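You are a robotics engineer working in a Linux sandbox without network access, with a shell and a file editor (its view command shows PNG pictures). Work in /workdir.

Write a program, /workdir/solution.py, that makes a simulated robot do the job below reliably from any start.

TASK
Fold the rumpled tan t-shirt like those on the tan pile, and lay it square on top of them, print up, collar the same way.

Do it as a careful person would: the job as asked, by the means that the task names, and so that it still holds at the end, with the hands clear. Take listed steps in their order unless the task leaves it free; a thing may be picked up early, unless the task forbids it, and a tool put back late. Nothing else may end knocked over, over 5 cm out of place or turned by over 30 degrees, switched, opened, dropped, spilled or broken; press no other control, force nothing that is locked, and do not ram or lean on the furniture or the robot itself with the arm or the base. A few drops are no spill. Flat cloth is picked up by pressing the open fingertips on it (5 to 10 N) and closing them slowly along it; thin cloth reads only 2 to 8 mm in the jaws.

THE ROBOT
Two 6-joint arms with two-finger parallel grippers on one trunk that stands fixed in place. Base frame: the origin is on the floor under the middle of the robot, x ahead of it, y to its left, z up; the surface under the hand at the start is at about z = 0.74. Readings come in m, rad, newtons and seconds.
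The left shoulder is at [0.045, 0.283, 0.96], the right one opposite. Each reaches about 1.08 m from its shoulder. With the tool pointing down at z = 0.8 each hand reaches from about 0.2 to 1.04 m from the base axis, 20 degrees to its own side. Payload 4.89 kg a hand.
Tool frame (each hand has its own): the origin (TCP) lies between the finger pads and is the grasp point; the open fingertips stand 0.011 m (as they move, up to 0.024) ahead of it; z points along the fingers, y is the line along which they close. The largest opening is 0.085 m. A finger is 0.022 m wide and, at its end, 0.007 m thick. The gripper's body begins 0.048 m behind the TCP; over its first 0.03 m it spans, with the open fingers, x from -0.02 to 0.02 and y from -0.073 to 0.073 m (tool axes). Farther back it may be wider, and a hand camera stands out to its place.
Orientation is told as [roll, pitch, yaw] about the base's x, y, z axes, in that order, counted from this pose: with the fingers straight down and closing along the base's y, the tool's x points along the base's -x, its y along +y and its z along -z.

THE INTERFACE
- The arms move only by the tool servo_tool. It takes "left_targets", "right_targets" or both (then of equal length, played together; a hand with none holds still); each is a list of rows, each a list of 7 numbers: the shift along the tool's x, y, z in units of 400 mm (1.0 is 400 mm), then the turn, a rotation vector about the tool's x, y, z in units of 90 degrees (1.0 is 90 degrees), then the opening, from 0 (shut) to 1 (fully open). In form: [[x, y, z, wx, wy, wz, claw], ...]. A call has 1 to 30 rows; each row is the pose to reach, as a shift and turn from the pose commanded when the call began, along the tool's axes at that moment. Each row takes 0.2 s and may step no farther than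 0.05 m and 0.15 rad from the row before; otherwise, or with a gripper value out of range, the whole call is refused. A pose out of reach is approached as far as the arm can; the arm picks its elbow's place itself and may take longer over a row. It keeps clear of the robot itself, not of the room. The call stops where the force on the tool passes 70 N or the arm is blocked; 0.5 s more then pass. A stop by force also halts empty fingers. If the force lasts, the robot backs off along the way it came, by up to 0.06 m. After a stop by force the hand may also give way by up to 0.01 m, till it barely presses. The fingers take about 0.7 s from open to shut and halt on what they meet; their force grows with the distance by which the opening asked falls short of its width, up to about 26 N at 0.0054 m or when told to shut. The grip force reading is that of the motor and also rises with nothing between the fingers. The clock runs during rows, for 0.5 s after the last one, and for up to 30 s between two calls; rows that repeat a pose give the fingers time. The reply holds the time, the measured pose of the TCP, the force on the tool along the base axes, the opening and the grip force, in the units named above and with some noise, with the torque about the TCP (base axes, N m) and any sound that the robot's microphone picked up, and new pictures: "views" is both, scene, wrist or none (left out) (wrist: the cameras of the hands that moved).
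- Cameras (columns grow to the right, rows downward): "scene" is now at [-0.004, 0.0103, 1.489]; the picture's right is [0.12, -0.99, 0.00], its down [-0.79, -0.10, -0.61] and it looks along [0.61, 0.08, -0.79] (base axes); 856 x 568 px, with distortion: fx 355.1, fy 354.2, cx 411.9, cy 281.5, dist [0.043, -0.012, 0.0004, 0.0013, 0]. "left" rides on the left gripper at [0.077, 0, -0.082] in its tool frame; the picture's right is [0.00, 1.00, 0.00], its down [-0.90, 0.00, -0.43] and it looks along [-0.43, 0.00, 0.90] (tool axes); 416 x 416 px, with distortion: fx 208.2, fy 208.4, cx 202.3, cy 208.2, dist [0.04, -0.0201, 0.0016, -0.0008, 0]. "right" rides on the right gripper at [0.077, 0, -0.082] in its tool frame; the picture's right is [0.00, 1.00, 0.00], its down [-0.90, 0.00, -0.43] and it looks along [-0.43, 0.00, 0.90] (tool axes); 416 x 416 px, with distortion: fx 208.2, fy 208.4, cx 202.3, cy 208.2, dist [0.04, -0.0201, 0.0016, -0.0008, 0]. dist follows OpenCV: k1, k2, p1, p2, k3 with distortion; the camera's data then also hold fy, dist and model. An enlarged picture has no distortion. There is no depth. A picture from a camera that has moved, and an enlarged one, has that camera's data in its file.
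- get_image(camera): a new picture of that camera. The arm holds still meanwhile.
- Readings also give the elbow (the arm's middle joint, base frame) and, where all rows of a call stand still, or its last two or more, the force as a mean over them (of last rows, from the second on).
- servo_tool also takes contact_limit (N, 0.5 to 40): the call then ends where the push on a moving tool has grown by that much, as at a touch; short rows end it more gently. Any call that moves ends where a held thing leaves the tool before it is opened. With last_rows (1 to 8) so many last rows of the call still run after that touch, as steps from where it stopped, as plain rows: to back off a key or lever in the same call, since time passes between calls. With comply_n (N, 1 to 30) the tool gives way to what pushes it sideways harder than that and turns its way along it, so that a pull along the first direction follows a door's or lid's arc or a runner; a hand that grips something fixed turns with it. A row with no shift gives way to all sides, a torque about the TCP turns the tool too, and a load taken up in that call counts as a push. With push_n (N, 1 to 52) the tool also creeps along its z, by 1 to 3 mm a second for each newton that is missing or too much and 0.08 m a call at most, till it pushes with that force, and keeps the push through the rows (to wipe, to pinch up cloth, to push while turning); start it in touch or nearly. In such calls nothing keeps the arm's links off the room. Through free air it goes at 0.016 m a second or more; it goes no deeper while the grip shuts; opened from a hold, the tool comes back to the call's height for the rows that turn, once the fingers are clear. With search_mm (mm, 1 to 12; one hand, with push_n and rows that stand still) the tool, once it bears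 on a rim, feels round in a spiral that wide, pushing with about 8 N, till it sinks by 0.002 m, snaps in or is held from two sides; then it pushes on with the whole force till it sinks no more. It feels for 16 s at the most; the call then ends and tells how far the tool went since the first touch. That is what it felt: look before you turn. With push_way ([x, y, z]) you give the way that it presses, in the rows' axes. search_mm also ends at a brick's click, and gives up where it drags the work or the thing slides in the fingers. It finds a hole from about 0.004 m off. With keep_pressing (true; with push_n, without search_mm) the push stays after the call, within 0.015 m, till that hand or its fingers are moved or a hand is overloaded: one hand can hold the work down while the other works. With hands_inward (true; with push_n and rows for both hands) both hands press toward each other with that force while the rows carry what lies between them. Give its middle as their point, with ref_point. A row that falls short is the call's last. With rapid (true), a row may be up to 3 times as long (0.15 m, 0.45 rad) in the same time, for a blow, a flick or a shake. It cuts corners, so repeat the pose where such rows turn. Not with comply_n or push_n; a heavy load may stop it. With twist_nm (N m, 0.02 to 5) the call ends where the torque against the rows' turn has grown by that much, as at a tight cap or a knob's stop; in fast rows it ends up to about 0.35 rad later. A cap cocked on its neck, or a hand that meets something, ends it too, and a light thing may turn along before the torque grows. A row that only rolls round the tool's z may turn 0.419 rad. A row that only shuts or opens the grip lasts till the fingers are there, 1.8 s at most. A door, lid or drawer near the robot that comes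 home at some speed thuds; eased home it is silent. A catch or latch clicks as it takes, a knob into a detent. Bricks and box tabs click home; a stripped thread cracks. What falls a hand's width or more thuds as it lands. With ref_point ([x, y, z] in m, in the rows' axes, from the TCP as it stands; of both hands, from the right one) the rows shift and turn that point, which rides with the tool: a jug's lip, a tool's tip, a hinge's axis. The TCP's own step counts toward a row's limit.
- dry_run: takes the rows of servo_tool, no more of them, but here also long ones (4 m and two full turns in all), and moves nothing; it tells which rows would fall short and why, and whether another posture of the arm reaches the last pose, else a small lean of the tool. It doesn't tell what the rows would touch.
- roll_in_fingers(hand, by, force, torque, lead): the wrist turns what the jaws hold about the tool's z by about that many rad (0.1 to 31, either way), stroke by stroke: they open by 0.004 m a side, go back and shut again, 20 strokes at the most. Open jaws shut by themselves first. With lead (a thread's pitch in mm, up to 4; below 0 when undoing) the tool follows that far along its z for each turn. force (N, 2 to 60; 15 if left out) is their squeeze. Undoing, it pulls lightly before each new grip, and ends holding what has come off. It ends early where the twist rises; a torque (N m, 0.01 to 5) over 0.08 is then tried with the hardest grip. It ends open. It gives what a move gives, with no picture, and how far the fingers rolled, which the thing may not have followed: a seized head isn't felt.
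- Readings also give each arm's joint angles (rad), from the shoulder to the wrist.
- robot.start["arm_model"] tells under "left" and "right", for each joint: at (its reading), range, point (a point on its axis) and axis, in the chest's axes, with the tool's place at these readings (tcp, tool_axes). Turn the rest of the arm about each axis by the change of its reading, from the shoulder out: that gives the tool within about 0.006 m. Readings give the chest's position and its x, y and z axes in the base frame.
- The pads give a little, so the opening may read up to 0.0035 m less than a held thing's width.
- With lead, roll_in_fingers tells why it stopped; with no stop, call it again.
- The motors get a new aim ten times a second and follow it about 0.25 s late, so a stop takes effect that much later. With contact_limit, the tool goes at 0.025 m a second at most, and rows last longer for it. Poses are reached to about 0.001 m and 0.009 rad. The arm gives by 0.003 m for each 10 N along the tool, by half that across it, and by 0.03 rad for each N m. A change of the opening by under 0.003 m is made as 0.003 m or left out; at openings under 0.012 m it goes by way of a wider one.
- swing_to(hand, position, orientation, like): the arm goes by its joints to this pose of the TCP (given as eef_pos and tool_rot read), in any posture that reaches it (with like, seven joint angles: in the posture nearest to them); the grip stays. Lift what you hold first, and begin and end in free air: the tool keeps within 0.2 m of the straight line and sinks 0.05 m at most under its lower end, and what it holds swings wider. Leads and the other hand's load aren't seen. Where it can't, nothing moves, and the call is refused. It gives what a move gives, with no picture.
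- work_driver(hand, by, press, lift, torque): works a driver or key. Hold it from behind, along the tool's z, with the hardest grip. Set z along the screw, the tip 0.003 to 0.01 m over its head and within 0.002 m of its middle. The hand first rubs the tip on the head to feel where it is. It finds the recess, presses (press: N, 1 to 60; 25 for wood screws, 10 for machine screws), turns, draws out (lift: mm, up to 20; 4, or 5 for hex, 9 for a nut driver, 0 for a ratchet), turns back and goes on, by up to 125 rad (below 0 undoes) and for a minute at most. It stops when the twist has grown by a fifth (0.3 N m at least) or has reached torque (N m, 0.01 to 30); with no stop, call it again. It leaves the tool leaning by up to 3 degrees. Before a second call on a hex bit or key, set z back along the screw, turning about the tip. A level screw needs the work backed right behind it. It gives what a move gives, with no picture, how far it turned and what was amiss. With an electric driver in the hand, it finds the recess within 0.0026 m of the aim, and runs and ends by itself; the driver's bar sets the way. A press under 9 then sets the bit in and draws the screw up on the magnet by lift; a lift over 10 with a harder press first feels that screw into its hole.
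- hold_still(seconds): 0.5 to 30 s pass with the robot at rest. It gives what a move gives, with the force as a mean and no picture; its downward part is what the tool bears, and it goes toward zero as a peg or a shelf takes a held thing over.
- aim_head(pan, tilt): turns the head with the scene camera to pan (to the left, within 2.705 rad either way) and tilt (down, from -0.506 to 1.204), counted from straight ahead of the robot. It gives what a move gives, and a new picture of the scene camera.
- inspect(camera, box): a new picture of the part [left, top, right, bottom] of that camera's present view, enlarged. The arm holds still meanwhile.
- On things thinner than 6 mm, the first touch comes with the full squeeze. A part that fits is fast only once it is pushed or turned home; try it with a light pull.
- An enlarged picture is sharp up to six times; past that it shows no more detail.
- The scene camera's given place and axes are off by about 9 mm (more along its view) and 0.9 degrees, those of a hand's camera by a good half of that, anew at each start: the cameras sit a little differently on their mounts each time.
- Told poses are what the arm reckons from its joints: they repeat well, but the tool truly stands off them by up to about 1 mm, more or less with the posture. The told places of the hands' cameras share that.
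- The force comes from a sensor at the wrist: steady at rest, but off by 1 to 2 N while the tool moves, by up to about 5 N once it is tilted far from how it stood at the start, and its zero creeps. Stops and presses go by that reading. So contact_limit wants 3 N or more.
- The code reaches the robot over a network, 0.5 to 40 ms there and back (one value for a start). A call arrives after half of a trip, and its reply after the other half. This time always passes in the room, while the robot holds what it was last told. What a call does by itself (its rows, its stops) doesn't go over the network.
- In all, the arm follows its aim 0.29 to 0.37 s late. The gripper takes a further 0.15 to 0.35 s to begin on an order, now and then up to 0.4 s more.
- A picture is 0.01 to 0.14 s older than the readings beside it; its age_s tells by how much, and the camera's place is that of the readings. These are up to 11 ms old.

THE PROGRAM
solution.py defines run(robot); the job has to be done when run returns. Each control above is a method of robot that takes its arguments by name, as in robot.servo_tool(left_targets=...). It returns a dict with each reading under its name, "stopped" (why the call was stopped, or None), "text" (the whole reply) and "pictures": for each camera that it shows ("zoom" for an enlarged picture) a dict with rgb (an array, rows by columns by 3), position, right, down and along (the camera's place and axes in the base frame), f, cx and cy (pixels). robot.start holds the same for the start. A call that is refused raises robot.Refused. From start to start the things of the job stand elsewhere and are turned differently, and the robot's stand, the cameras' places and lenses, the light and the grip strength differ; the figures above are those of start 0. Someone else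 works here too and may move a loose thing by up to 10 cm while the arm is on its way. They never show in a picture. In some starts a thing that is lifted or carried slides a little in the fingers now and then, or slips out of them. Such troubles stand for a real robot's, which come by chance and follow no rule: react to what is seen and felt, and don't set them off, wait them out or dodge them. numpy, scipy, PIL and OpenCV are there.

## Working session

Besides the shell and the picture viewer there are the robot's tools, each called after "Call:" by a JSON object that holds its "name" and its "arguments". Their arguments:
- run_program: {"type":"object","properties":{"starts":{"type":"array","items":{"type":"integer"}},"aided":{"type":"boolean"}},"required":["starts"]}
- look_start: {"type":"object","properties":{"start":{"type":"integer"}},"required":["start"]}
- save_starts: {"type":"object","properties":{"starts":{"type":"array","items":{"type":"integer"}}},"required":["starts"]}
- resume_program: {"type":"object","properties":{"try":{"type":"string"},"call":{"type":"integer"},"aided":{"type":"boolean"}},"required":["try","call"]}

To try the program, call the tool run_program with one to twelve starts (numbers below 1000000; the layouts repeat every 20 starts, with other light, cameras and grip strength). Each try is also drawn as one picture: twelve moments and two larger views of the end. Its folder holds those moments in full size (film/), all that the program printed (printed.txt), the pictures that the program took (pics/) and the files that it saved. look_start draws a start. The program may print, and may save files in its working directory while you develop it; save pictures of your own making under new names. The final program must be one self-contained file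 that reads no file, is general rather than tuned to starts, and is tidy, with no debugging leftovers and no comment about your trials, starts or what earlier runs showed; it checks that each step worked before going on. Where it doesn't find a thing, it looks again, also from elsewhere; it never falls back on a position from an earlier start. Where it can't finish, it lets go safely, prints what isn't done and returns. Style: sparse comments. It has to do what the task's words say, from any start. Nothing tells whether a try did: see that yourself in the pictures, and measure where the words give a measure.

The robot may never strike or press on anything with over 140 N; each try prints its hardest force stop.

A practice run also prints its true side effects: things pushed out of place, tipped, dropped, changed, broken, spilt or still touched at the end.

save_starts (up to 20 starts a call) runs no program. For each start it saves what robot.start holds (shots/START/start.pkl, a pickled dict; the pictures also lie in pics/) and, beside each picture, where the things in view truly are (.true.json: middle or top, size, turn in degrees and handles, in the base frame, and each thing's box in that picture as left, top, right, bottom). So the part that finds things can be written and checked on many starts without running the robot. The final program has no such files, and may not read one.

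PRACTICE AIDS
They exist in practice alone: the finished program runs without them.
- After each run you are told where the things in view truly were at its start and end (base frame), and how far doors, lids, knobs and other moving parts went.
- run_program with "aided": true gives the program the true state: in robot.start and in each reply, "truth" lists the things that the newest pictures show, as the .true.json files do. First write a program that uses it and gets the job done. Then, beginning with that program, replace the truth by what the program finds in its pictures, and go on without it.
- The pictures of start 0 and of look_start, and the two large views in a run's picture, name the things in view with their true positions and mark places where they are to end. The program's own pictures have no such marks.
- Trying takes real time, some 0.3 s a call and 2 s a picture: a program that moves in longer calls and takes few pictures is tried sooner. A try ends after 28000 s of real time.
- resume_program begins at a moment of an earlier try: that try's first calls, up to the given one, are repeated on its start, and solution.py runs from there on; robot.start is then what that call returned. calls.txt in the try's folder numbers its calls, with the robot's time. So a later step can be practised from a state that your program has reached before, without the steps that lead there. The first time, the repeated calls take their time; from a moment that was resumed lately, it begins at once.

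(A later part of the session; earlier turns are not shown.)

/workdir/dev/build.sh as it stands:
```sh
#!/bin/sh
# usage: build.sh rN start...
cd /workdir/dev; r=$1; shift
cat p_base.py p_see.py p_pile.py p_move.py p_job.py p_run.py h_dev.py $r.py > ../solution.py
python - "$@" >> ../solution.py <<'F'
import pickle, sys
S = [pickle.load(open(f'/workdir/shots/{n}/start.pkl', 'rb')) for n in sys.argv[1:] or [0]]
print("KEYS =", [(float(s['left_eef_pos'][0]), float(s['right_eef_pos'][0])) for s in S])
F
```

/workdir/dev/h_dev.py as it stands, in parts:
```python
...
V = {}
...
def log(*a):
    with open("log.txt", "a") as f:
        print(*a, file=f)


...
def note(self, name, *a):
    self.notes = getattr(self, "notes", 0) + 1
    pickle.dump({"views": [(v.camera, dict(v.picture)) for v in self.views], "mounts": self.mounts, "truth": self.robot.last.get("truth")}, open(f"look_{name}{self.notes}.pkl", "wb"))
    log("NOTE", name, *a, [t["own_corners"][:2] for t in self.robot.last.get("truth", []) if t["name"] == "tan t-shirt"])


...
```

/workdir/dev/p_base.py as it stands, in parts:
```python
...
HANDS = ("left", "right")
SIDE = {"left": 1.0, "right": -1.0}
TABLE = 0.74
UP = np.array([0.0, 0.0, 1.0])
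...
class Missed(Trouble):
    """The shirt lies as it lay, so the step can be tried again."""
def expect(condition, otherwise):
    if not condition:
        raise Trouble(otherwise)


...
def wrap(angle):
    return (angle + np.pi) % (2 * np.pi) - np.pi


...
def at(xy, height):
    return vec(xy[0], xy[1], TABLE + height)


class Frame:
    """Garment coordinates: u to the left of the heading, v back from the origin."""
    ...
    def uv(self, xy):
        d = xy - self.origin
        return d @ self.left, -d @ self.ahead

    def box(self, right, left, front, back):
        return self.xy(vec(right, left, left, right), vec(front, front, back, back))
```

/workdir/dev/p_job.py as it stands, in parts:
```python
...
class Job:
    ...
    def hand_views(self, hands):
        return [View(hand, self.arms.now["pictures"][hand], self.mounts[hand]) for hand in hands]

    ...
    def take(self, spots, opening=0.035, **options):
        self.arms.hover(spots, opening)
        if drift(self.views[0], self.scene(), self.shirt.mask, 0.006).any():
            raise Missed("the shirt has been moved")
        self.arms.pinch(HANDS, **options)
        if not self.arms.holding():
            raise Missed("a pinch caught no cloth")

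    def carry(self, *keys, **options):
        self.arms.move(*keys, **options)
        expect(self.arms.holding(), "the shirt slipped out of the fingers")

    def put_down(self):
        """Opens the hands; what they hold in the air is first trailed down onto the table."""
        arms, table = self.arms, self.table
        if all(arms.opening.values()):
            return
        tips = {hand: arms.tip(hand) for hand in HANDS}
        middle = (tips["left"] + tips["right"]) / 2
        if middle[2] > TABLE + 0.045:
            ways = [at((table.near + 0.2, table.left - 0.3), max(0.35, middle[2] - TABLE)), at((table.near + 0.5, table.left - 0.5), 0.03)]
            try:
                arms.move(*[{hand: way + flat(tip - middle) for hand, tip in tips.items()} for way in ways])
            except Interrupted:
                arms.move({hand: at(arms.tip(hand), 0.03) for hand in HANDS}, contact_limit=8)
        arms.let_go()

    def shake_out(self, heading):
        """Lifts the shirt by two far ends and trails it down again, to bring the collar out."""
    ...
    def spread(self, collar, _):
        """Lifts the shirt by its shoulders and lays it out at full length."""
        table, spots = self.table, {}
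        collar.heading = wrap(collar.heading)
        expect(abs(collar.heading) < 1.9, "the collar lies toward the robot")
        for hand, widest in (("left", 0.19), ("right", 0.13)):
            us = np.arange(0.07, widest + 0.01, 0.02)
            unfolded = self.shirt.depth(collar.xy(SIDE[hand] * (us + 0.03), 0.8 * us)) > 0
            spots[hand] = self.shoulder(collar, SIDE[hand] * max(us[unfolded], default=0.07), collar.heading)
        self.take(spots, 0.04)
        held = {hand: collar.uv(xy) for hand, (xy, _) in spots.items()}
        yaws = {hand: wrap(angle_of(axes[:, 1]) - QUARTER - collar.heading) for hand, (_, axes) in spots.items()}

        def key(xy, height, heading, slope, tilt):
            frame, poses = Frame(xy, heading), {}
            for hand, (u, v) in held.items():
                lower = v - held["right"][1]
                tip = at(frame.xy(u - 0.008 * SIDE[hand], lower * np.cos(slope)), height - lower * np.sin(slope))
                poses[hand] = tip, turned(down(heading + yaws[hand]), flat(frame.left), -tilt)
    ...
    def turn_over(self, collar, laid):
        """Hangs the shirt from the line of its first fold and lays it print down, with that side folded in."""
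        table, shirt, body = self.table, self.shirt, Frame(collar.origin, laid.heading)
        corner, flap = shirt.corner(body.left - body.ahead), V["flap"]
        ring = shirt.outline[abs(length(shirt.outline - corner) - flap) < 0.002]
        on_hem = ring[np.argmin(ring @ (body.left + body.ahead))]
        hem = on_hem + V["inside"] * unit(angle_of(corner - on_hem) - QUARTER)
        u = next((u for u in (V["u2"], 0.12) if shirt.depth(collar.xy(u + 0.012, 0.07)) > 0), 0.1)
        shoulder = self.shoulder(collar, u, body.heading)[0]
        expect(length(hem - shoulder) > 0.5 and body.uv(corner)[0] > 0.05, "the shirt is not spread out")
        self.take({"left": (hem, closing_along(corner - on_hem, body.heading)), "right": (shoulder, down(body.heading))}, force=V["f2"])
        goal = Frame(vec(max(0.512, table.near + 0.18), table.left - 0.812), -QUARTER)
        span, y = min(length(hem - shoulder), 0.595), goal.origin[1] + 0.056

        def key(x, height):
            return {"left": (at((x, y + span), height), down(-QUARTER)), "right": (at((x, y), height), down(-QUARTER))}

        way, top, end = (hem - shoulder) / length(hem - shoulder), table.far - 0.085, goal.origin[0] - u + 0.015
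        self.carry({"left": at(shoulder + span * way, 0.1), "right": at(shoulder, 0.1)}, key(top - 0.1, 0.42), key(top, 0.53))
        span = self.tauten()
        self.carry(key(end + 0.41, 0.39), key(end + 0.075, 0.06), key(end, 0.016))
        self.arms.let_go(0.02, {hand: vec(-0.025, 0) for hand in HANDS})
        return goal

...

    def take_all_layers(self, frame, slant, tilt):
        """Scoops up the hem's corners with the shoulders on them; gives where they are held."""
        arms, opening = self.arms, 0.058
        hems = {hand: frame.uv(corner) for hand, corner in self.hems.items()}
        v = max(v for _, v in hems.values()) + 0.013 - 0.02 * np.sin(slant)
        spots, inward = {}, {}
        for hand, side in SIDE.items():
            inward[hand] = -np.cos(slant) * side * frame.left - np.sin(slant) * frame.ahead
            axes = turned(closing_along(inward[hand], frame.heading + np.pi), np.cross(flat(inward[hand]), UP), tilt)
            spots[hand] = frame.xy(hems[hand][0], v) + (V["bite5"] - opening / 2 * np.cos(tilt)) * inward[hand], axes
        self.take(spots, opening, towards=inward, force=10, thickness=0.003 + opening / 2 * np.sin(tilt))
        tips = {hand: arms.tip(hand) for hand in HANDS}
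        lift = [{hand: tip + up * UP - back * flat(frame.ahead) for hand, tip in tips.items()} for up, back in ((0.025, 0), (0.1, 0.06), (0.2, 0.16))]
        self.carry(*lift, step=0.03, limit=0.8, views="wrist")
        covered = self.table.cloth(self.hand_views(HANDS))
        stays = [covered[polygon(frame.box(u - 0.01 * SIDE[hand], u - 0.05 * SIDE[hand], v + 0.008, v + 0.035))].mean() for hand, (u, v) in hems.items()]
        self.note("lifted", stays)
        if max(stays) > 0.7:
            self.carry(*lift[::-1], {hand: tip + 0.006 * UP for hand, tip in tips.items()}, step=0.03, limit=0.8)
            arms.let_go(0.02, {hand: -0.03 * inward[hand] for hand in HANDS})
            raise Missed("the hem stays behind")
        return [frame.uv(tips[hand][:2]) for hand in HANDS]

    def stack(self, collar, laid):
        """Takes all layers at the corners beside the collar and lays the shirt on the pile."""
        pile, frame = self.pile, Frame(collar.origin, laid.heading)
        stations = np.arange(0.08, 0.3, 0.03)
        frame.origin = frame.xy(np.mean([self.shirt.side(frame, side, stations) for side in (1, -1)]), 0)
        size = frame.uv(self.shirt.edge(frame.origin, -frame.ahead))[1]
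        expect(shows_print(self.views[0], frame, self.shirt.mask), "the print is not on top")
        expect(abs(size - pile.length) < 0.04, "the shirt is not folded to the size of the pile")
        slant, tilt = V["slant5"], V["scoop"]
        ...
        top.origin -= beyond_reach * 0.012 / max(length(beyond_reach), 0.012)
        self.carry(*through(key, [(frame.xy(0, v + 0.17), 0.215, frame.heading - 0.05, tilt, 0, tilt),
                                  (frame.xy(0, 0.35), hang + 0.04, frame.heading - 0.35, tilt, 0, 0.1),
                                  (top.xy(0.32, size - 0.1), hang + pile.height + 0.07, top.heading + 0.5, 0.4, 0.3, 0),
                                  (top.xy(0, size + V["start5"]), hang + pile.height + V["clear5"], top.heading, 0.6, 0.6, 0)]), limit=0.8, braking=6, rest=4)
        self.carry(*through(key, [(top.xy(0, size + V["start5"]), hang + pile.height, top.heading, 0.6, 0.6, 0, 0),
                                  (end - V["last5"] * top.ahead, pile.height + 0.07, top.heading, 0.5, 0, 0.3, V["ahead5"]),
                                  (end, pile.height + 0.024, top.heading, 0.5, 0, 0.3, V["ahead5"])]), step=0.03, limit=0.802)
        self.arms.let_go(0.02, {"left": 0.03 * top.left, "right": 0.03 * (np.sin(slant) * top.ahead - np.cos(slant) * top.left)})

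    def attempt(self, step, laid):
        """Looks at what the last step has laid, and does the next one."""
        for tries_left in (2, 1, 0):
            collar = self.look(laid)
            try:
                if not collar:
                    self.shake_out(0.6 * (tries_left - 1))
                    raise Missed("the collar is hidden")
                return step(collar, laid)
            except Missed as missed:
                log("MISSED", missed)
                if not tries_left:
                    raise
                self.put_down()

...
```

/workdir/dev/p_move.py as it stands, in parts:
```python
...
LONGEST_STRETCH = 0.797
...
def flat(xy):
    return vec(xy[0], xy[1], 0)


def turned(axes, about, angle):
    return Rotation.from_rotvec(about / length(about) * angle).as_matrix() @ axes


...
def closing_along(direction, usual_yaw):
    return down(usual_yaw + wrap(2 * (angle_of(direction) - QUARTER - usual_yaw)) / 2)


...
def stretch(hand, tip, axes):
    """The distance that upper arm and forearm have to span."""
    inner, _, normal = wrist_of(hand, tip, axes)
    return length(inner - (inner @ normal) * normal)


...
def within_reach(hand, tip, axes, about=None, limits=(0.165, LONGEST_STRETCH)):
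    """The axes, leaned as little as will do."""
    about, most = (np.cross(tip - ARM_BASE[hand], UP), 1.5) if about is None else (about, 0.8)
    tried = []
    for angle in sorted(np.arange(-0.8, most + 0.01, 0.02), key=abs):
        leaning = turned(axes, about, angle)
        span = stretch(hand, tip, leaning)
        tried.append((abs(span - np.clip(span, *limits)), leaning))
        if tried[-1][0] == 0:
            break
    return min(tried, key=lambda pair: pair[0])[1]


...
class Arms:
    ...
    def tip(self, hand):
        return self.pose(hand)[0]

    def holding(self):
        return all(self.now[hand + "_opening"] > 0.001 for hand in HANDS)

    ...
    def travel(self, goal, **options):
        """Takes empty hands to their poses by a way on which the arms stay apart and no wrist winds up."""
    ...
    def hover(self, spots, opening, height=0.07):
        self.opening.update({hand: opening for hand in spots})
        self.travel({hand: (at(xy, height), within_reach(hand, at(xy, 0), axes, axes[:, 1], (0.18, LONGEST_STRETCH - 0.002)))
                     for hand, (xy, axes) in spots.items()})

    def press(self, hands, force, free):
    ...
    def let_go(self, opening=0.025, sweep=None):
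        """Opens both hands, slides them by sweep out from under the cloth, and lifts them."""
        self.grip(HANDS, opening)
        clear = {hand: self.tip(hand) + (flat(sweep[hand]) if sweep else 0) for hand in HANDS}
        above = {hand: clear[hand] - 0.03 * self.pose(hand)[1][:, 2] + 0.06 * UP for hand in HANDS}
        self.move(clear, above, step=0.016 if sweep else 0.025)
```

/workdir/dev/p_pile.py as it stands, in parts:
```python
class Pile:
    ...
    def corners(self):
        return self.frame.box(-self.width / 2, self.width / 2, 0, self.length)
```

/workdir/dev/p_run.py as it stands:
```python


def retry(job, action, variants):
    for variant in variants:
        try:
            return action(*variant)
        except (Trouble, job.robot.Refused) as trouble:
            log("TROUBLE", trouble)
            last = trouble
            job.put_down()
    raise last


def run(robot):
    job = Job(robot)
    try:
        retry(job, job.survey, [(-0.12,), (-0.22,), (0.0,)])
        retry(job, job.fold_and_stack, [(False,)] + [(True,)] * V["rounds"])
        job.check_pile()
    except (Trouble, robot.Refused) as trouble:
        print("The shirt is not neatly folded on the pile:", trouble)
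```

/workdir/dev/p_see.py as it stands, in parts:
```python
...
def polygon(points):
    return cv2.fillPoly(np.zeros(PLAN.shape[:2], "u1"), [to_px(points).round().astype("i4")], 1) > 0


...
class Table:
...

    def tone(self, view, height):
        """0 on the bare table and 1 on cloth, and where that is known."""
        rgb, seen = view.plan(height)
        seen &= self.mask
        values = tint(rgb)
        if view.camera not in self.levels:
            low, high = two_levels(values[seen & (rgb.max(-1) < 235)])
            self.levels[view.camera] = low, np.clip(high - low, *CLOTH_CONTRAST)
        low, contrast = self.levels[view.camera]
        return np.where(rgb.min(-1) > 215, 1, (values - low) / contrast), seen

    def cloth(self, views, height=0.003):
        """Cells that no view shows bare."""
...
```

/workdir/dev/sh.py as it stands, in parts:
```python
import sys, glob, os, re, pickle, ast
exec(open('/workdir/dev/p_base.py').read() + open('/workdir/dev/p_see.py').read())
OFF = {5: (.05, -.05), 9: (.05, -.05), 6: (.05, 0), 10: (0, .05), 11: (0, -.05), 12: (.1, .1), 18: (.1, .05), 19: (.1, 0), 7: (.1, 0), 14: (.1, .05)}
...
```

View /workdir/pics/t.png

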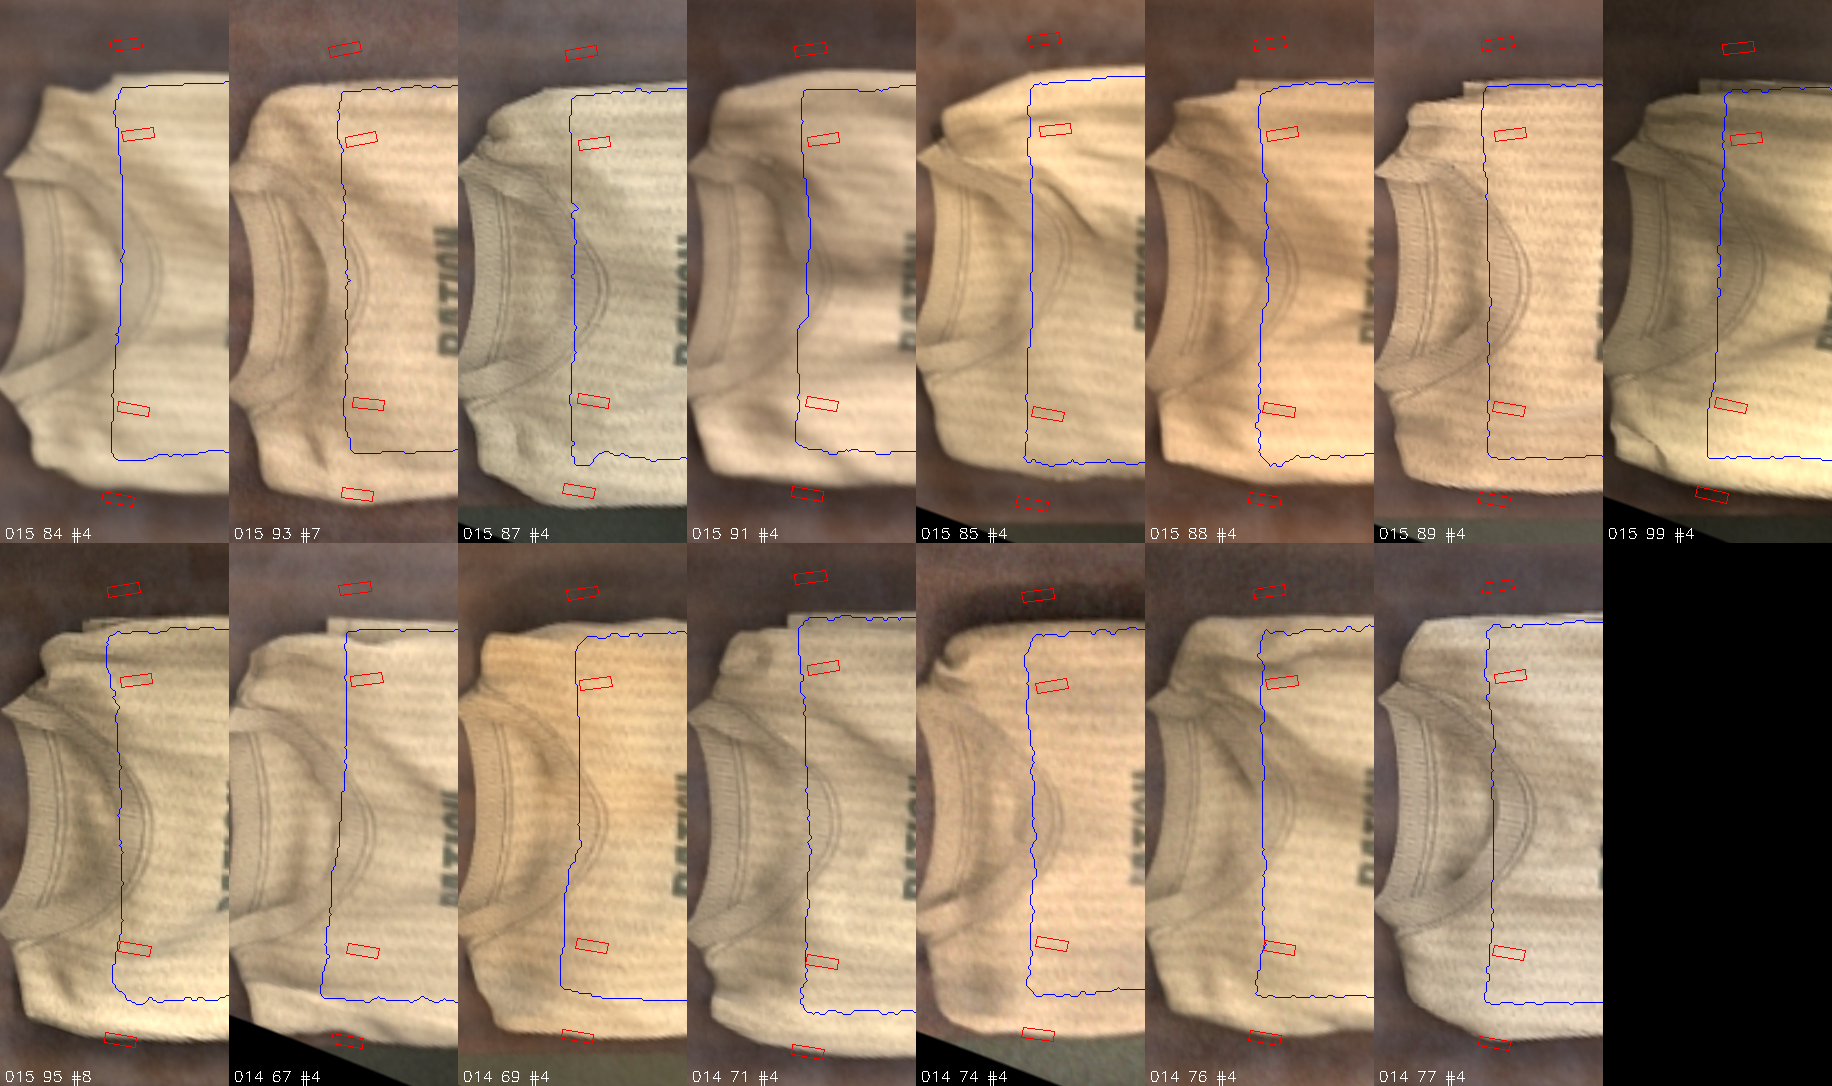

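```bash
cd /workdir; cp dev/p_job.py dev/old_job12.py; cp dev/p_move.py dev/old_move12.py; cat dev/fake2.py; grep -h "pinch/grip/stay" runs/015_start8[45]/log.txt | cut -c1-170; grep -n "take\|TROUBLE\|STEP" runs/015_start96/log.txt | cut -c1-200 | tail -22
```

```text
import sys, pickle, os, numpy as np, importlib.util, types
sys.path.insert(0, '/workdir/dev')
from scipy.spatial.transform import Rotation as Rot
import kin
spec = importlib.util.spec_from_file_location('sol', '/workdir/solution.py'); m = importlib.util.module_from_spec(spec); spec.loader.exec_module(m)
OFF = {5: (.05, -.05), 9: (.05, -.05), 6: (.05, 0), 10: (0, .05), 11: (0, -.05), 12: (.1, .1), 18: (.1, .05), 19: (.1, 0), 7: (.1, 0)}
VERB = '-v' in sys.argv
class Fake:
    Refused = RuntimeError
    def __init__(self, n):
        self.start = pickle.load(open(f'/workdir/shots/{n}/start.pkl', 'rb')); self.s = dict(self.start); self.n = 0
        self.P = {h: (np.array(self.s[h+'_eef_pos']), kin.ori()) for h in kin.HANDS}; self.q6 = {}
    def servo_tool(self, **k):
        self.n += 1; rows = {}; self.s = dict(self.s)
        for h in kin.HANDS:
            t = k.get(h + '_targets')
            if t:
                p, R = self.P[h]; rows[h] = [(p + R @ np.array(r[:3]) * .4, R @ Rot.from_rotvec(np.array(r[3:6]) * np.pi / 2).as_matrix()) for r in t]
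                for a, b in zip([(p, R)] + rows[h], rows[h]):
                    if np.linalg.norm(a[0]-b[0]) > .0485 or Rot.from_matrix(a[1].T @ b[1]).magnitude() > .14: print('  STEP', self.n, h, np.linalg.norm(a[0]-b[0]), Rot.from_matrix(a[1].T @ b[1]).magnitude())
                n = len(t); self.s[h+'_opening'] = max(t[-1][6] * .085, .004)
        worst = (9,); st = q6 = 0; q5 = 9; lean = 0; mn = 9
        for i in range(n):
            for h in rows: self.P[h] = rows[h][i]
            L = {h: kin.links(h, *self.P[h]) for h in kin.HANDS}
            worst = min(worst, kin.clear(L['left'][0], L['right'][0]) + (i,)); st = max(st, *[L[h][1] for h in L]); q6 = max(q6, *[abs(L[h][2]) for h in L])
            mn = min(mn, *[L[h][1] for h in L]); q5 = min(q5, *[np.sin(L[h][3]) for h in L])
        import traceback
        where = '/'.join([f.name for f in traceback.extract_stack() if f.name not in ('play', 'run', '<module>', 'call', 'servo_tool', 'move', 'travel', 'wrapped', 'carry')][-2:])
        if VERB or worst[0] < 0.04 or st > 0.806 or q6 > 2.85 or q5 < .4 or mn < .16: print(f'  {self.n} {where} n={n} clear {worst[0]:.3f} {worst[1:]} st {mn:.3f}..{st:.3f} q6 {q6:.2f} sinq5 {q5:.2f}', *[f'{self.P[h][0].round(2)} {np.degrees(np.arccos(min(1,-self.P[h][1][2,2]))):.0f}' for h in kin.HANDS])
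        self.s['time_s'] += n * .2 + .5
        for h in kin.HANDS:
            p, R = self.P[h]
            self.s[h+'_ft_force'] = [0, 0, k.get('push_n', 0)]
            self.s[h+'_eef_pos'] = list(p); self.s[h+'_tool_rot'] = list(Rot.from_matrix(R @ kin.DOWN).as_euler('xyz'))
        if 'tauten' in where:
            self.pull = getattr(self, 'pull', 0) + .35; self.s['right_ft_force'] = [0, self.pull**2, 0]
        return self.s
    def aim_head(self, **k): return self.s
    def inspect(self, **k): return {'pictures': {'zoom': self.start['pictures']['scene']}}
TOP = [(0, .018), (.04, .014), (.06, .009), (.079, 0), (.088, .01), (.098, .019), (.125, .032), (.14, .037)]
FULL = TOP + [(.205, .07), (.36, .19), (.29, .3), (.235, .27), (.235, .688)]
def shape(frame, left, right):
    u, v = np.array(left + [(-a, b) for a, b in right[::-1]]).T
    return m.Shape(m.polygon(frame.xy(u, v)))
os.makedirs('/tmp/fake', exist_ok=True); os.chdir('/tmp/fake')
import json
for n in map(int, [a for a in sys.argv[1:] if a != '-v']):
    d = np.array(OFF.get(n, (0, 0))); print('start', n, d)
    t = [t for t in json.load(open(f'/workdir/shots/{n}/pics/000_scene.true.json'))['things'] if t['name'] == 'tan t-shirt'][0]
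    a, c = np.array(t['own_corners'][2:4]); yaw = np.arctan2(-(c - a)[0], (c - a)[1]) - 0.045
    table = types.SimpleNamespace(near=.27+d[0], far=.977+d[0], left=.437+d[1], right=-.762+d[1], cloth=lambda v, *a, **k: state['shape'].mask & (len(v) != 2), tone=lambda v, h: (state["shape"].mask * 0., state['shape'].mask | True))
    if not hasattr(m, 'P0'): m.P0 = m.Pile
    pile = object.__new__(m.P0); pile.__dict__.update(height=.034, width=.287, length=.357, frame=m.Frame(d + (.689, -.56), 0.015), view=None)
    m.Pile = lambda *a: pile; m.drift = lambda *a: np.zeros(2); m.shows_print = lambda *a: state['print']
    state = {'shape': shape(m.Frame(np.array(t['neck'][:2]) + .017 * m.unit(yaw), yaw), FULL[:-1] + [(.2, .35)], FULL[:-1] + [(.2, .35)])}
    m.fit_mounts = lambda views: {c: np.zeros(6) for c in m.CAMERAS}; m.Table = lambda v: table
    def find_pile(self, *a): self.pile = self.measure_pile(d + (.516, -.563), None)
    m.Job.find_pile = find_pile
    if not hasattr(m, 'orig'): m.orig = {k: getattr(m.Job, k) for k in m.FILM}
    S = TOP[:-1] + [(.132, .035), (.132, .688)]; Q = S[:-1] + [(.135, .37)]
    for name, (l, r) in zip(m.FILM, ((FULL, FULL), (FULL, S), (S, S), (Q, Q))):
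        def wrapped(self, *a, name=name, l=l, r=r):
            f = m.orig[name](self, *a); state['shape'] = shape(f, l, r); state['print'] = name == 'fold_in_half'; return f
        setattr(m.Job, name, wrapped)
    f = Fake(n); m.run(f); os.system('grep -E "TROUBLE|MISSED" log.txt; rm log.txt'); print('  time', round(f.s['time_s']), 'calls', f.n)
14 pinch/grip/stay t=36.3 real=280 | l [0.606, 0.229, 0.766] F=[-1.5, -0.5, 9.4] o=3.1 g=24.8 | r [0.713, -0.078, 0.767] F=[-0.9, 1.3, 7.7] o=4.3 g=7.5 
25 pinch/grip/stay t=67.8 real=881 | l [0.46, 0.275, 0.766] F=[0.3, -0.5, 9.8] o=3.9 g=24.9 | r [0.8, -0.188, 0.767] F=[-0.4, -0.6, 9.2] o=3.5 g=24.7 
42 pinch/grip/stay t=106.6 real=1331 | l [0.721, 0.308, 0.766] F=[-1.9, -0.4, 8.7] o=3.1 g=24.9 | r [0.811, -0.206, 0.767] F=[-1.3, -0.4, 8.8] o=3.9 g=6.4 
54 pinch/grip/stay t=138.8 real=1657 | l [0.604, -0.308, 0.768] F=[-0.6, 0.6, 8.7] o=3.9 g=24.5 | r [0.395, -0.307, 0.767] F=[0.8, -0.5, 7.5] o=5.1 g=15.0 
66 pinch/grip/stay t=166.7 real=1993 | l [0.398, 0.319, 0.771] F=[1.0, -1.6, 11.5] o=6.6 g=16.3 | r [0.617, 0.316, 0.772] F=[-2.0, 1.5, 12.6] o=7.4 g=22.2 
14 pinch/grip/stay t=36.6 real=342 | l [0.629, 0.186, 0.766] F=[1.0, -1.5, 8.4] o=5.5 g=3.6 | r [0.774, -0.107, 0.766] F=[-1.8, 1.3, 8.4] o=3.5 g=24.6 
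26 pinch/grip/stay t=72.8 real=903 | l [0.519, 0.246, 0.767] F=[1.3, 0.3, 9.4] o=3.9 g=19.0 | r [0.845, -0.238, 0.766] F=[0.6, -0.5, 8.1] o=5.1 g=3.6 
42 pinch/grip/stay t=112.3 real=1424 | l [0.73, 0.246, 0.766] F=[-1.6, 0.7, 8.6] o=2.3 g=25.0 | r [0.812, -0.277, 0.766] F=[0.0, -0.1, 7.6] o=5.5 g=3.9 
53 pinch/grip/stay t=142.0 real=1752 | l [0.591, -0.38, 0.769] F=[-0.7, -0.9, 8.4] o=4.7 g=7.2 | r [0.401, -0.378, 0.767] F=[-0.7, 0.2, 8.0] o=4.7 g=6.8 
65 pinch/grip/stay t=175.4 real=2299 | l [0.401, 0.261, 0.77] F=[2.3, 1.2, 10.5] o=7.4 g=18.2 | r [0.626, 0.252, 0.77] F=[0.3, -1.0, 10.7] o=8.6 g=12.0 
29:23 take/pinch/move t=61.6 real=773 | l [0.478, 0.298, 0.766] F=[-0.7, 0.4, 0.8] o=35.2 g=0.0 | r [0.797, -0.197, 0.767] F=[-0.3, 0.4, 0.8] o=35.2 g=0.0 
41:STEP fold_side next look 2
47:37 take/hover/travel t=97.3 real=1123 | l [0.724, 0.307, 0.834] F=[-0.4, 0.4, 0.6] o=35.2 g=0.0 | r [0.809, -0.208, 0.833] F=[-0.1, 0.2, 0.2] o=35.7 g=0.1 
49:39 take/pinch/move t=99.1 real=1134 | l [0.724, 0.307, 0.767] F=[-0.8, 0.1, 0.4] o=35.2 g=0.0 | r [0.809, -0.208, 0.767] F=[0.1, 0.6, 0.8] o=35.7 g=0.0 
55:STEP fold_in_half next look 3
60:47 take/hover/travel t=123.3 real=1377 | l [0.657, 0.053, 1.058] F=[-0.2, 0.4, 0.5] o=32.9 g=0.1 | r [0.393, -0.322, 0.834] F=[0.0, 0.3, 0.3] o=32.9 g=0.1 
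61:48 take/hover/travel t=127.1 real=1382 | l [0.613, -0.313, 0.833] F=[-1.0, 0.6, 0.7] o=32.9 g=0.0 | r [0.393, -0.322, 0.833] F=[-0.1, 0.4, 0.1] o=32.9 g=0.0 
63:50 take/pinch/move t=128.9 real=1392 | l [0.614, -0.313, 0.77] F=[-0.6, 0.6, 0.9] o=32.9 g=0.1 | r [0.394, -0.321, 0.77] F=[0.1, 0.3, 0.6] o=32.9 g=0.4 
65:52 take/take/pinch t=131.7 real=1427 | l [0.605, -0.312, 0.769] F=[1.2, -0.3, 8.0] o=12.0 g=1.7 | r [0.403, -0.32, 0.767] F=[-0.7, 0.8, 11.4] o=14.7 g=0.9 
70:STEP stack next look 4
71:TROUBLE injected
72:STEP turn_back next look 4
76:STEP spread next look 5
81:61 take/hover/travel t=159.4 real=1837 | l [0.382, 0.386, 0.834] F=[-0.5, -0.4, 0.2] o=40.0 g=0.1 | r [0.58, 0.381, 0.832] F=[0.7, 1.0, -0.1] o=40.0 g=0.1 
83:63 take/pinch/move t=161.2 real=1851 | l [0.382, 0.386, 0.768] F=[-0.6, 0.4, 1.0] o=40.0 g=0.6 | r [0.581, 0.38, 0.77] F=[0.5, 0.7, 0.6] o=40.5 g=0.2 
91:STEP turn_over next look 6
96:73 take/hover/travel t=192.6 real=2211 | l [0.482, 0.261, 0.833] F=[0.0, 0.6, 0.7] o=34.7 g=0.1 | r [0.811, -0.18, 0.833] F=[-0.2, 0.3, -0.1] o=35.2 g=0.1 
98:75 take/pinch/move t=194.4 real=2226 | l [0.482, 0.261, 0.768] F=[-0.4, 0.0, 2.4] o=35.2 g=0.3 | r [0.81, -0.18, 0.767] F=[0.0, 0.4, 0.3] o=35.2 g=0.0 
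113:STEP fold_side next look 7
118:TROUBLE the shirt does not lie flat
119:STEP turn_back next look 8
128:TROUBLE the shirt is not spread out
```

```bash
cd /workdir; python - <<'E'
import re
p='dev/p_job.py'; s=open(p).read()
def rep(a,b):
    global s
    assert s.count(a)==1,(s.count(a),a); s=s.replace(a,b)
rep('''        self.arms.hover(spots, opening)
        if drift''','''        fingers = [xy + way * (opening / 2 + 0.007) * axes[:2, 1] for xy, axes in spots.values() for way in (1, -1)]
        expect(self.table.bears(fingers), "the shirt lies at the table's edge")
        self.arms.hover(spots, opening)
        if drift''')
rep('''        if all(arms.opening.values()):
            return
        tips = {hand: arms.tip(hand) for hand in HANDS}
        middle = (tips["left"] + tips["right"]) / 2
        if middle[2] > TABLE + 0.045:
''','''        tips = {hand: arms.tip(hand) for hand in HANDS}
        middle = (tips["left"] + tips["right"]) / 2
        if not all(arms.opening.values()) and middle[2] > TABLE + 0.045:
''')
rep('''        arms.let_go()

    def shake_out''','''        arms.let_go(max(0.025, *arms.opening.values()))

    def shake_out''')
rep('''        collar.heading = wrap(collar.heading)
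        expect(abs(collar.heading) < 1.9, "the collar lies toward the robot")
        for hand, widest in (("left", 0.19), ("right", 0.13)):
''','''        collar.heading = wrap(collar.heading)
        facing = -1.9 < collar.heading < 1.2
        for hand, widest in (("left", 0.19 if facing else 0.13), ("right", 0.13)):
''')
rep('''        self.take(spots, 0.04)
''','''        if not facing:
            spots = {hand: (xy, turned(axes, UP, np.pi)) for hand, (xy, axes) in zip(HANDS[::-1], spots.values())}
            collar = Frame(collar.xy(0, 0.1), wrap(collar.heading + np.pi))
        self.take(spots, 0.04)
''')
rep("table.near + 0.18)","table.near + 0.205)")
a=s.index("    def take_all_layers"); b=s.index("    def stack(")
s=s[:a]+'''    def take_all_layers(self, frame, slant, tilt):
        """Scoops up the hem's corners with the shoulders on them; gives where they are held."""
        self.scoops = getattr(self, "scoops", -1) + 1
        self.bite = bite = V["bites"][min(self.scoops, len(V["bites"]) - 1)]
        arms, opening = self.arms, bite + 0.027
        hems = {hand: frame.uv(corner) for hand, corner in self.hems.items()}
        v = max(v for _, v in hems.values()) + V["behind"] - 0.02 * np.sin(slant)
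        spots, inward = {}, {}
        for hand, side in SIDE.items():
            inward[hand] = -np.cos(slant) * side * frame.left - np.sin(slant) * frame.ahead
            axes = turned(closing_along(inward[hand], frame.heading + np.pi), np.cross(flat(inward[hand]), UP), tilt)
            xy = frame.xy(hems[hand][0], v) + (bite - opening / 2) * inward[hand]
            spots[hand] = np.maximum(xy, (self.table.near + opening / 2 + 0.02, -np.inf)), axes
        self.take(spots, opening, towards=inward, force=10, thickness=0.003 + opening / 2 * np.sin(tilt))
        tips = {hand: arms.tip(hand) for hand in HANDS}
        lift = [{hand: tip + up * UP + flat(together * inward[hand] - back * frame.ahead) for hand, tip in tips.items()}
                for up, back, together in ((0.006, 0, 0), (0.025, 0, 0), (0.08, 0.07, 0.068 - bite))]
        self.carry(*lift[1:], step=0.03, limit=0.8, views="wrist")
        self.views = self.hand_views(HANDS)
        stays = [self.table.cloth([view])[polygon(frame.box(u - 0.004 * side, u - 0.03 * side, v + 0.002, v + 0.025))].mean()
                 for view, side, (u, v) in zip(self.hand_views(HANDS), SIDE.values(), hems.values())]
        self.note("lifted", bite, np.round(stays, 2).tolist(), [c.round(4).tolist() for c in self.hems.values()])
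        if max(stays) > 0.7 or self.scoops < len(V["bites"]) - 1:
            self.carry(*lift[1::-1], step=0.03, limit=0.8)
            arms.let_go(0.02, {hand: -bite * inward[hand] for hand in HANDS})
            raise Missed("the hem stays behind")
        return [frame.uv(tips[hand][:2]) for hand in HANDS]

'''+s[b:]
rep('''{"left": 0.03 * top.left, "right": 0.03 * (np.sin''','''{"left": (self.bite - 0.002) * top.left, "right": (self.bite - 0.002) * (np.sin''')
rep('''        for tries_left in (2, 1, 0):''','''        for tries_left in (3, 2, 1, 0):''')
rep('''0.6 * (tries_left - 1)''','''0.5 * (tries_left - 2)''')
open(p,'w').write(s)

p='dev/p_see.py'; s=open(p).read()
rep('''    def tone(self, view, height):''','''    def bears(self, points):
        return ((points > self.corners[0] + 0.005) & (points < self.corners[2] - 0.005)).all()

    def tone(self, view, height):''')
open(p,'w').write(s)

p='dev/p_move.py'; s=open(p).read()
rep('''        return all(self.now[hand + "_opening"] > 0.001 for hand in HANDS)''','''        return all(0.001 < self.now[hand + "_opening"] < 0.02 for hand in HANDS)''')
rep('''        self.opening.update({hand: opening for hand in spots})
        self.travel({hand: (at(xy, height), within_reach(hand, at(xy, 0), axes, axes[:, 1], (0.18, LONGEST_STRETCH - 0.002)))
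                     for hand, (xy, axes) in spots.items()})
''','''        poses = {hand: (at(xy, height), within_reach(hand, at(xy, 0), axes, axes[:, 1], (0.18, LONGEST_STRETCH - 0.002)))
                 for hand, (xy, axes) in spots.items()}
        log("REACH", [round(stretch(hand, at(tip, 0), axes), 3) for hand, (tip, axes) in poses.items()], [round(axes[2, 0], 2) for _, axes in poses.values()])
        expect(all(stretch(hand, at(tip, 0), axes) < LONGEST_STRETCH + 0.025 for hand, (tip, axes) in poses.items()), "the shirt is out of reach")
        self.opening.update({hand: opening for hand in spots})
        self.travel(poses)
''')
open(p,'w').write(s)
p='dev/fake2.py'; s=open(p).read()
rep("state['shape'].mask & (len(v) != 2),","state['shape'].mask & (len(v) > 2), bears=lambda p: True,")
rep('''grep -E "TROUBLE|MISSED" log.txt''','''grep -E "TROUBLE|MISSED" log.txt; grep REACH log.txt | tail -1''')
open(p,'w').write(s)
E
cat > dev/r13.py <<'E'


OPTIONS = dict(rounds=0, flap=0.101, inside=0.042, f2=9, u2=0.139, near=0.129, W=0.26, u3=0.31, hem=0.08,
               bites=[0.046], behind=0.016, slant5=0.15, scoop=0.14, start5=0.035, clear5=0.055, ahead5=0.55, last5=0.014)
E
dev/build.sh r13 0 && python dev/fake2.py 0 5 7 10 11 12 18
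```

```text
REACH [np.float64(0.187), np.float64(0.793)] [np.float64(0.0), np.float64(0.25)]
REACH [np.float64(0.223), np.float64(0.794)] [np.float64(0.0), np.float64(0.1)]
REACH [np.float64(0.251), np.float64(0.794)] [np.float64(0.0), np.float64(0.53)]
REACH [np.float64(0.181), np.float64(0.794)] [np.float64(0.2), np.float64(0.46)]
REACH [np.float64(0.211), np.float64(0.792)] [np.float64(0.0), np.float64(0.06)]
TROUBLE the shirt is out of reach
REACH [np.float64(0.232), np.float64(0.836)] [np.float64(0.0), np.float64(0.71)]
REACH [np.float64(0.238), np.float64(0.801)] [np.float64(0.0), np.float64(0.71)]
start 0 [0 0]
  53 stack/take_all_layers n=4 clear 0.028 (6, 6, 3) st 0.227..0.764 q6 2.12 sinq5 0.96 [0.44 0.22 0.85] 8 [0.59 0.21 0.85] 17
  54 attempt/stack n=30 clear 0.038 (6, 6, 0) st 0.315..0.773 q6 2.37 sinq5 0.71 [ 0.3  -0.46  1.12] 47 [ 0.29 -0.67  1.12] 0
The shirt is not neatly folded on the pile: the shirt is not on the pile
  time 159 calls 63
start 5 [ 0.05 -0.05]
  53 stack/take_all_layers n=4 clear 0.023 (6, 6, 3) st 0.262..0.765 q6 2.09 sinq5 0.99 [0.45 0.17 0.85] 8 [0.6  0.17 0.85] 10
  54 attempt/stack n=30 clear 0.035 (6, 6, 0) st 0.353..0.799 q6 2.28 sinq5 0.68 [ 0.34 -0.5   1.11] 52 [ 0.34 -0.71  1.12] 0
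  56 attempt/stack n=17 clear 0.117 (4, 0, 0) st 0.428..0.810 q6 2.52 sinq5 0.69 [ 0.62 -0.49  0.81] 61 [ 0.63 -0.7   0.82] 35
  57 grip/stay n=1 clear 0.147 (6, 6, 0) st 0.458..0.810 q6 2.52 sinq5 0.82 [ 0.62 -0.49  0.81] 61 [ 0.63 -0.7   0.82] 35
The shirt is not neatly folded on the pile: the shirt is not on the pile
  time 161 calls 63
start 7 [0.1 0. ]
  56 attempt/stack n=16 clear 0.115 (6, 6, 3) st 0.439..0.808 q6 2.57 sinq5 0.69 [ 0.68 -0.45  0.81] 61 [ 0.68 -0.66  0.82] 35
  57 grip/stay n=1 clear 0.146 (6, 6, 0) st 0.484..0.808 q6 2.57 sinq5 0.83 [ 0.68 -0.45  0.81] 61 [ 0.68 -0.66  0.82] 35
The shirt is not neatly folded on the pile: the shirt is not on the pile
  time 159 calls 63
start 10 [0.   0.05]
  11 attempt/spread n=25 clear 0.022 (1, 6, 22) st 0.439..0.794 q6 2.75 sinq5 0.88 [0.54 0.45 1.46] 29 [0.26 0.29 1.49] 47
  12 attempt/spread n=25 clear 0.027 (1, 6, 1) st 0.414..0.795 q6 2.72 sinq5 0.88 [ 0.83 -0.11  0.78] 11 [ 0.58 -0.28  0.78] 11
  54 stack/take_all_layers n=4 clear 0.033 (6, 6, 3) st 0.220..0.768 q6 2.16 sinq5 0.88 [0.44 0.27 0.85] 14 [0.59 0.26 0.85] 29
The shirt is not neatly folded on the pile: the shirt is not on the pile
  time 164 calls 64
start 11 [ 0.   -0.05]
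  53 stack/take_all_layers n=4 clear 0.022 (6, 6, 3) st 0.249..0.763 q6 2.10 sinq5 0.99 [0.44 0.17 0.85] 8 [0.59 0.17 0.85] 8
  54 attempt/stack n=30 clear 0.034 (6, 6, 0) st 0.343..0.799 q6 2.26 sinq5 0.70 [ 0.3  -0.51  1.12] 50 [ 0.29 -0.72  1.12] 0
  56 attempt/stack n=16 clear 0.070 (4, 0, 0) st 0.412..0.807 q6 2.48 sinq5 0.71 [ 0.58 -0.51  0.81] 62 [ 0.59 -0.72  0.82] 35
  57 grip/stay n=1 clear 0.136 (5, 0, 0) st 0.440..0.807 q6 2.48 sinq5 0.81 [ 0.58 -0.51  0.81] 62 [ 0.59 -0.72  0.82] 35
The shirt is not neatly folded on the pile: the shirt is not on the pile
  time 159 calls 63
start 12 [0.1 0.1]
  11 attempt/spread n=25 clear 0.025 (1, 6, 21) st 0.546..0.797 q6 2.73 sinq5 0.84 [0.63 0.5  1.46] 34 [0.36 0.33 1.48] 59
  12 attempt/spread n=24 clear 0.029 (1, 6, 2) st 0.527..0.796 q6 2.70 sinq5 0.85 [ 0.93 -0.06  0.78] 24 [ 0.68 -0.23  0.78] 11
  44 attempt/fold_in_half n=25 clear 0.037 (4, 5, 14) st 0.339..0.797 q6 1.89 sinq5 0.99 [0.69 0.45 0.78] 14 [0.46 0.45 0.78] 14
The shirt is not neatly folded on the pile: the shirt is out of reach
  time 116 calls 49
start 18 [0.1  0.05]
The shirt is not neatly folded on the pile: the shirt is not on the pile
  time 160 calls 63
```

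```bash
cd /workdir; sed -i 's/if about is None else (about, 0.8)/if about is None else (about, 0.95)/; s/np.arange(-0.8, most + 0.01, 0.02)/np.arange(-0.95, most + 0.01, 0.019)/' dev/p_move.py; sed -i 's/table.near + 0.205)/table.near + 0.198)/' dev/p_job.py; sed -i 's/np.arange(-0.95, most + 0.01, 0.019)/np.arange(-0.94, most, 0.02)/' dev/p_move.py; grep -n "most" dev/p_move.py; dev/build.sh r13 0 && python dev/fake2.py 12 18 -v | grep -v "survey\|look" | grep -A14 "fold_in_half/\|REACH\|TROUBLE" | tail -50 | cut -c1-170; grep -B3 -A8 "take/pinch/move" runs/015_start92/log.txt | grep -A12 "^6[0-9] take/hover" | head -14 | cut -c1-220
```

```text
80:    about, most = (np.cross(tip - ARM_BASE[hand], UP), 1.5) if about is None else (about, 0.95)
82:    for angle in sorted(np.arange(-0.94, most, 0.02), key=abs):
  18 press/stay n=3 clear 0.405 (0, 1, 0) st 0.455..0.790 q6 1.31 sinq5 1.00 [0.63 0.41 0.77] 0 [ 0.91 -0.11  0.77] 5
  19 grip/stay n=1 clear 0.405 (0, 1, 0) st 0.455..0.790 q6 1.31 sinq5 1.00 [0.63 0.41 0.77] 0 [ 0.91 -0.11  0.77] 5
--
  47 fold_in_half/let_go n=8 clear 0.045 (0, 4, 7) st 0.594..0.791 q6 1.61 sinq5 0.99 [0.72 0.46 0.87] 14 [0.43 0.44 0.87] 14
  49 grip/stay n=1 clear 0.322 (1, 1, 0) st 0.748..0.795 q6 1.62 sinq5 1.00 [0.77 0.32 1.16] 0 [ 0.77 -0.1   1.16] 1
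  50 put_down/let_go n=4 clear 0.324 (1, 1, 0) st 0.761..0.793 q6 1.62 sinq5 1.00 [0.77 0.32 1.25] 2 [ 0.76 -0.1   1.25] 13
The shirt is not neatly folded on the pile: the shirt is out of reach
  time 121 calls 50
start 18 [0.1  0.05]
  5 measure_pile/views_from n=10 clear 0.293 (6, 6, 0) st 0.558..0.685 q6 1.93 sinq5 1.00 [0.69 0.03 0.99] 0 [ 0.62 -0.49  1.16] 0
  7 take/hover n=17 clear 0.181 (6, 6, 16) st 0.620..0.778 q6 1.42 sinq5 1.00 [0.76 0.25 0.83] 0 [ 0.83 -0.06  0.83] 0
  8 take/pinch n=5 clear 0.181 (6, 6, 1) st 0.612..0.750 q6 0.66 sinq5 1.00 [0.76 0.25 0.77] 0 [ 0.83 -0.06  0.77] 0
  9 press/stay n=3 clear 0.181 (6, 6, 0) st 0.612..0.744 q6 0.66 sinq5 1.00 [0.76 0.25 0.77] 0 [ 0.83 -0.06  0.77] 0
  10 grip/stay n=1 clear 0.181 (6, 6, 0) st 0.612..0.744 q6 0.66 sinq5 1.00 [0.76 0.25 0.77] 0 [ 0.83 -0.06  0.77] 0
  11 attempt/spread n=25 clear 0.052 (1, 6, 22) st 0.562..0.796 q6 2.67 sinq5 0.84 [0.63 0.45 1.46] 33 [0.36 0.29 1.48] 52
  12 attempt/spread n=24 clear 0.054 (1, 6, 1) st 0.506..0.796 q6 2.64 sinq5 0.86 [ 0.93 -0.11  0.78] 32 [ 0.68 -0.28  0.78] 11
  13 grip/stay n=1 clear 0.154 (6, 6, 0) st 0.512..0.795 q6 1.56 sinq5 0.98 [ 0.93 -0.11  0.78] 32 [ 0.68 -0.28  0.78] 11
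  14 spread/let_go n=4 clear 0.152 (6, 6, 3) st 0.515..0.791 q6 1.57 sinq5 0.98 [ 0.92 -0.1   0.86] 32 [ 0.68 -0.28  0.87] 11
--
  17 take/pinch n=5 clear 0.413 (1, 1, 4) st 0.458..0.786 q6 1.23 sinq5 1.00REACH [np.float64(0.232), np.float64(0.795)] [np.float64(0.0), np.float64(0.72)]
 [0.63 0.36 0.77] 0 [ 0.91 -0.16  0.77] 0
  18 press/stay n=3 clear 0.413 (1, 1, 0) st 0.458..0.781 q6 1.23 sinq5 1.00 [0.63 0.36 0.77] 0 [ 0.91 -0.16  0.77] 0
  19 grip/stay n=1 clear 0.413 (1, 1, 0) st 0.458..0.781 q6 1.23 sinq5 1.00 [0.63 0.36 0.77] 0 [ 0.91 -0.16  0.77] 0
  20 attempt/turn_over n=17 clear 0.382 (1, 1, 9) st 0.465..0.796 q6 1.62 sinq5 0.99 [0.98 0.32 1.29] 45 [ 0.98 -0.27  1.29] 46
  21 tauten/stay n=3 clear 0.404 (1, 1, 0) st 0.793..0.794 q6 1.61 sinq5 0.99 [0.98 0.32 1.29] 45 [ 0.98 -0.27  1.29] 46
  22 tauten/tauten n=3 clear 0.408 (1, 1, 0) st 0.792..0.794 q6 1.61 sinq5 0.99 [0.98 0.33 1.29] 45 [ 0.98 -0.27  1.29] 46
  23 tauten/tauten n=3 clear 0.412 (1, 1, 0) st 0.791..0.794 q6 1.61 sinq5 0.99 [0.98 0.34 1.29] 45 [ 0.98 -0.27  1.29] 46
  24 tauten/tauten n=3 clear 0.416 (1, 1, 0) st 0.791..0.794 q6 1.62 sinq5 0.99 [0.98 0.35 1.29] 45 [ 0.98 -0.27  1.29] 46
  25 tauten/tauten n=3 clear 0.420 (1, 1, 0) st 0.790..0.794 q6 1.63 sinq5 0.99 [0.98 0.36 1.29] 45 [ 0.98 -0.27  1.29] 46
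  26 tauten/tauten n=3 clear 0.424 (1, 1, 0) st 0.790..0.794 q6 1.64 sinq5 0.99 [0.98 0.37 1.29] 45 [ 0.98 -0.27  1.29] 46
  27 attempt/turn_over n=19 clear 0.392 (1, 1, 13) st 0.270..0.797 q6 1.80 sinq5 0.99 [0.44 0.37 0.78] 0 [ 0.44 -0.27  0.78] 0
  28 grip/stay n=1 clear 0.397 (1, 1, 0) st 0.270..0.297 q6 1.80 sinq5 1.00 [0.44 0.37 0.78] 0 [ 0.44 -0.27  0.78] 0
  29 turn_over/let_go n=8 clear 0.371 (1, 1, 7) st 0.245..0.306 q6 1.81 sinq5 1.00 [0.42 0.37 0.87] 0 [ 0.42 -0.27  0.87] 0
  31 take/hover n=19 clear 0.325 (1, 1, 0) st 0.633..0.779 q6 1.65 sinq5 1.00 [0.79 0.34 0.83] 0 [ 0.88 -0.16  0.83] 0
--
  46 fold_in_half/let_go n=8 clear 0.059 (0, 4, 7) st 0.594..0.757 q6 1.54 sinq5 0.99 [0.72 0.41 0.87] 14 [0.43 0.4  0.87] 11
  48 take/hover n=25 clear 0.142 (6, 7, 18) st 0.250..0.796 q6 2.15 sinq5 0.69 [0.44 0.35 0.83] 8 [0.7  0.33 0.83] 48
  49 take/pinch n=5 clear 0.144 (6, 6, 4) st 0.233..0.794 q6 2.15 sinq5 0.70 [0.44 0.35 0.77] 8 [0.7  0.33 0.77] 48
  50 press/stay n=3 clear 0.144 (6, 6, 0) st 0.233..0.794 q6 2.15 sinq5 0.70 [0.44 0.35 0.77] 8 [0.7  0.33 0.77] 48
  51 take/pinch n=9 clear 0.091 (6, 6, 8) st 0.236..0.791 q6 2.17 sinq5 0.70 [0.47 0.34 0.77] 8 [0.67 0.33 0.77] 48
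  52 grip/stay n=1 clear 0.091 (6, 6, 0) st 0.264..0.769 q6 2.17 sinq5 0.71 [0.47 0.34 0.77] 8 [0.67 0.33 0.77] 48
  53 stack/take_all_layers n=4 clear 0.056 (6, 6, 3) st 0.270..0.764 q6 2.17 sinq5 0.70 [0.49 0.27 0.85] 8 [0.65 0.25 0.85] 48
  54 attempt/stack n=30 clear 0.055 (6, 6, 0) st 0.334..0.798 q6 2.48 sinq5 0.69 [ 0.4  -0.41  1.12] 47 [ 0.39 -0.62  1.12] 0
  55 attempt/stack n=4 clear 0.116 (6, 6, 0) st 0.484..0.780 q6 2.18 sinq5 0.69 [ 0.4  -0.41  1.12] 47 [ 0.39 -0.62  1.12] 0
  56 attempt/stack n=16 clear 0.115 (6, 6, 3) st 0.421..0.796 q6 2.63 sinq5 0.69 [ 0.69 -0.41  0.82] 42 [ 0.69 -0.62  0.82] 35
  57 grip/stay n=1 clear 0.123 (6, 6, 0) st 0.465..0.796 q6 2.63 sinq5 0.83 [ 0.69 -0.41  0.82] 42 [ 0.69 -0.62  0.82] 35
  58 stack/let_go n=9 clear 0.152 (6, 6, 0) st 0.474..0.784 q6 2.65 sinq5 0.82 [ 0.67 -0.35  0.9 ] 42 [ 0.68 -0.67  0.9 ] 35
  59 check_pile/views_from n=30 clear 0.248 (6, 6, 0) st 0.456..0.711 q6 2.54 sinq5 0.84 [0.61 0.28 1.1 ] 0 [ 0.61 -0.21  1.1 ] 0
  60 check_pile/views_from n=9 clear 0.326 (5, 5, 8) st 0.599..0.708 q6 1.54 sinq5 1.00 [0.67 0.27 1.16] 0 [ 0.67 -0.15  1.16] 0
  61 measure_pile/views_from n=9 clear 0.352 (1, 1, 0) st 0.621..0.692 q6 1.93 sinq5 1.00 [0.67 0.27 1.16] 0 [ 0.61 -0.49  1.16] 0
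```

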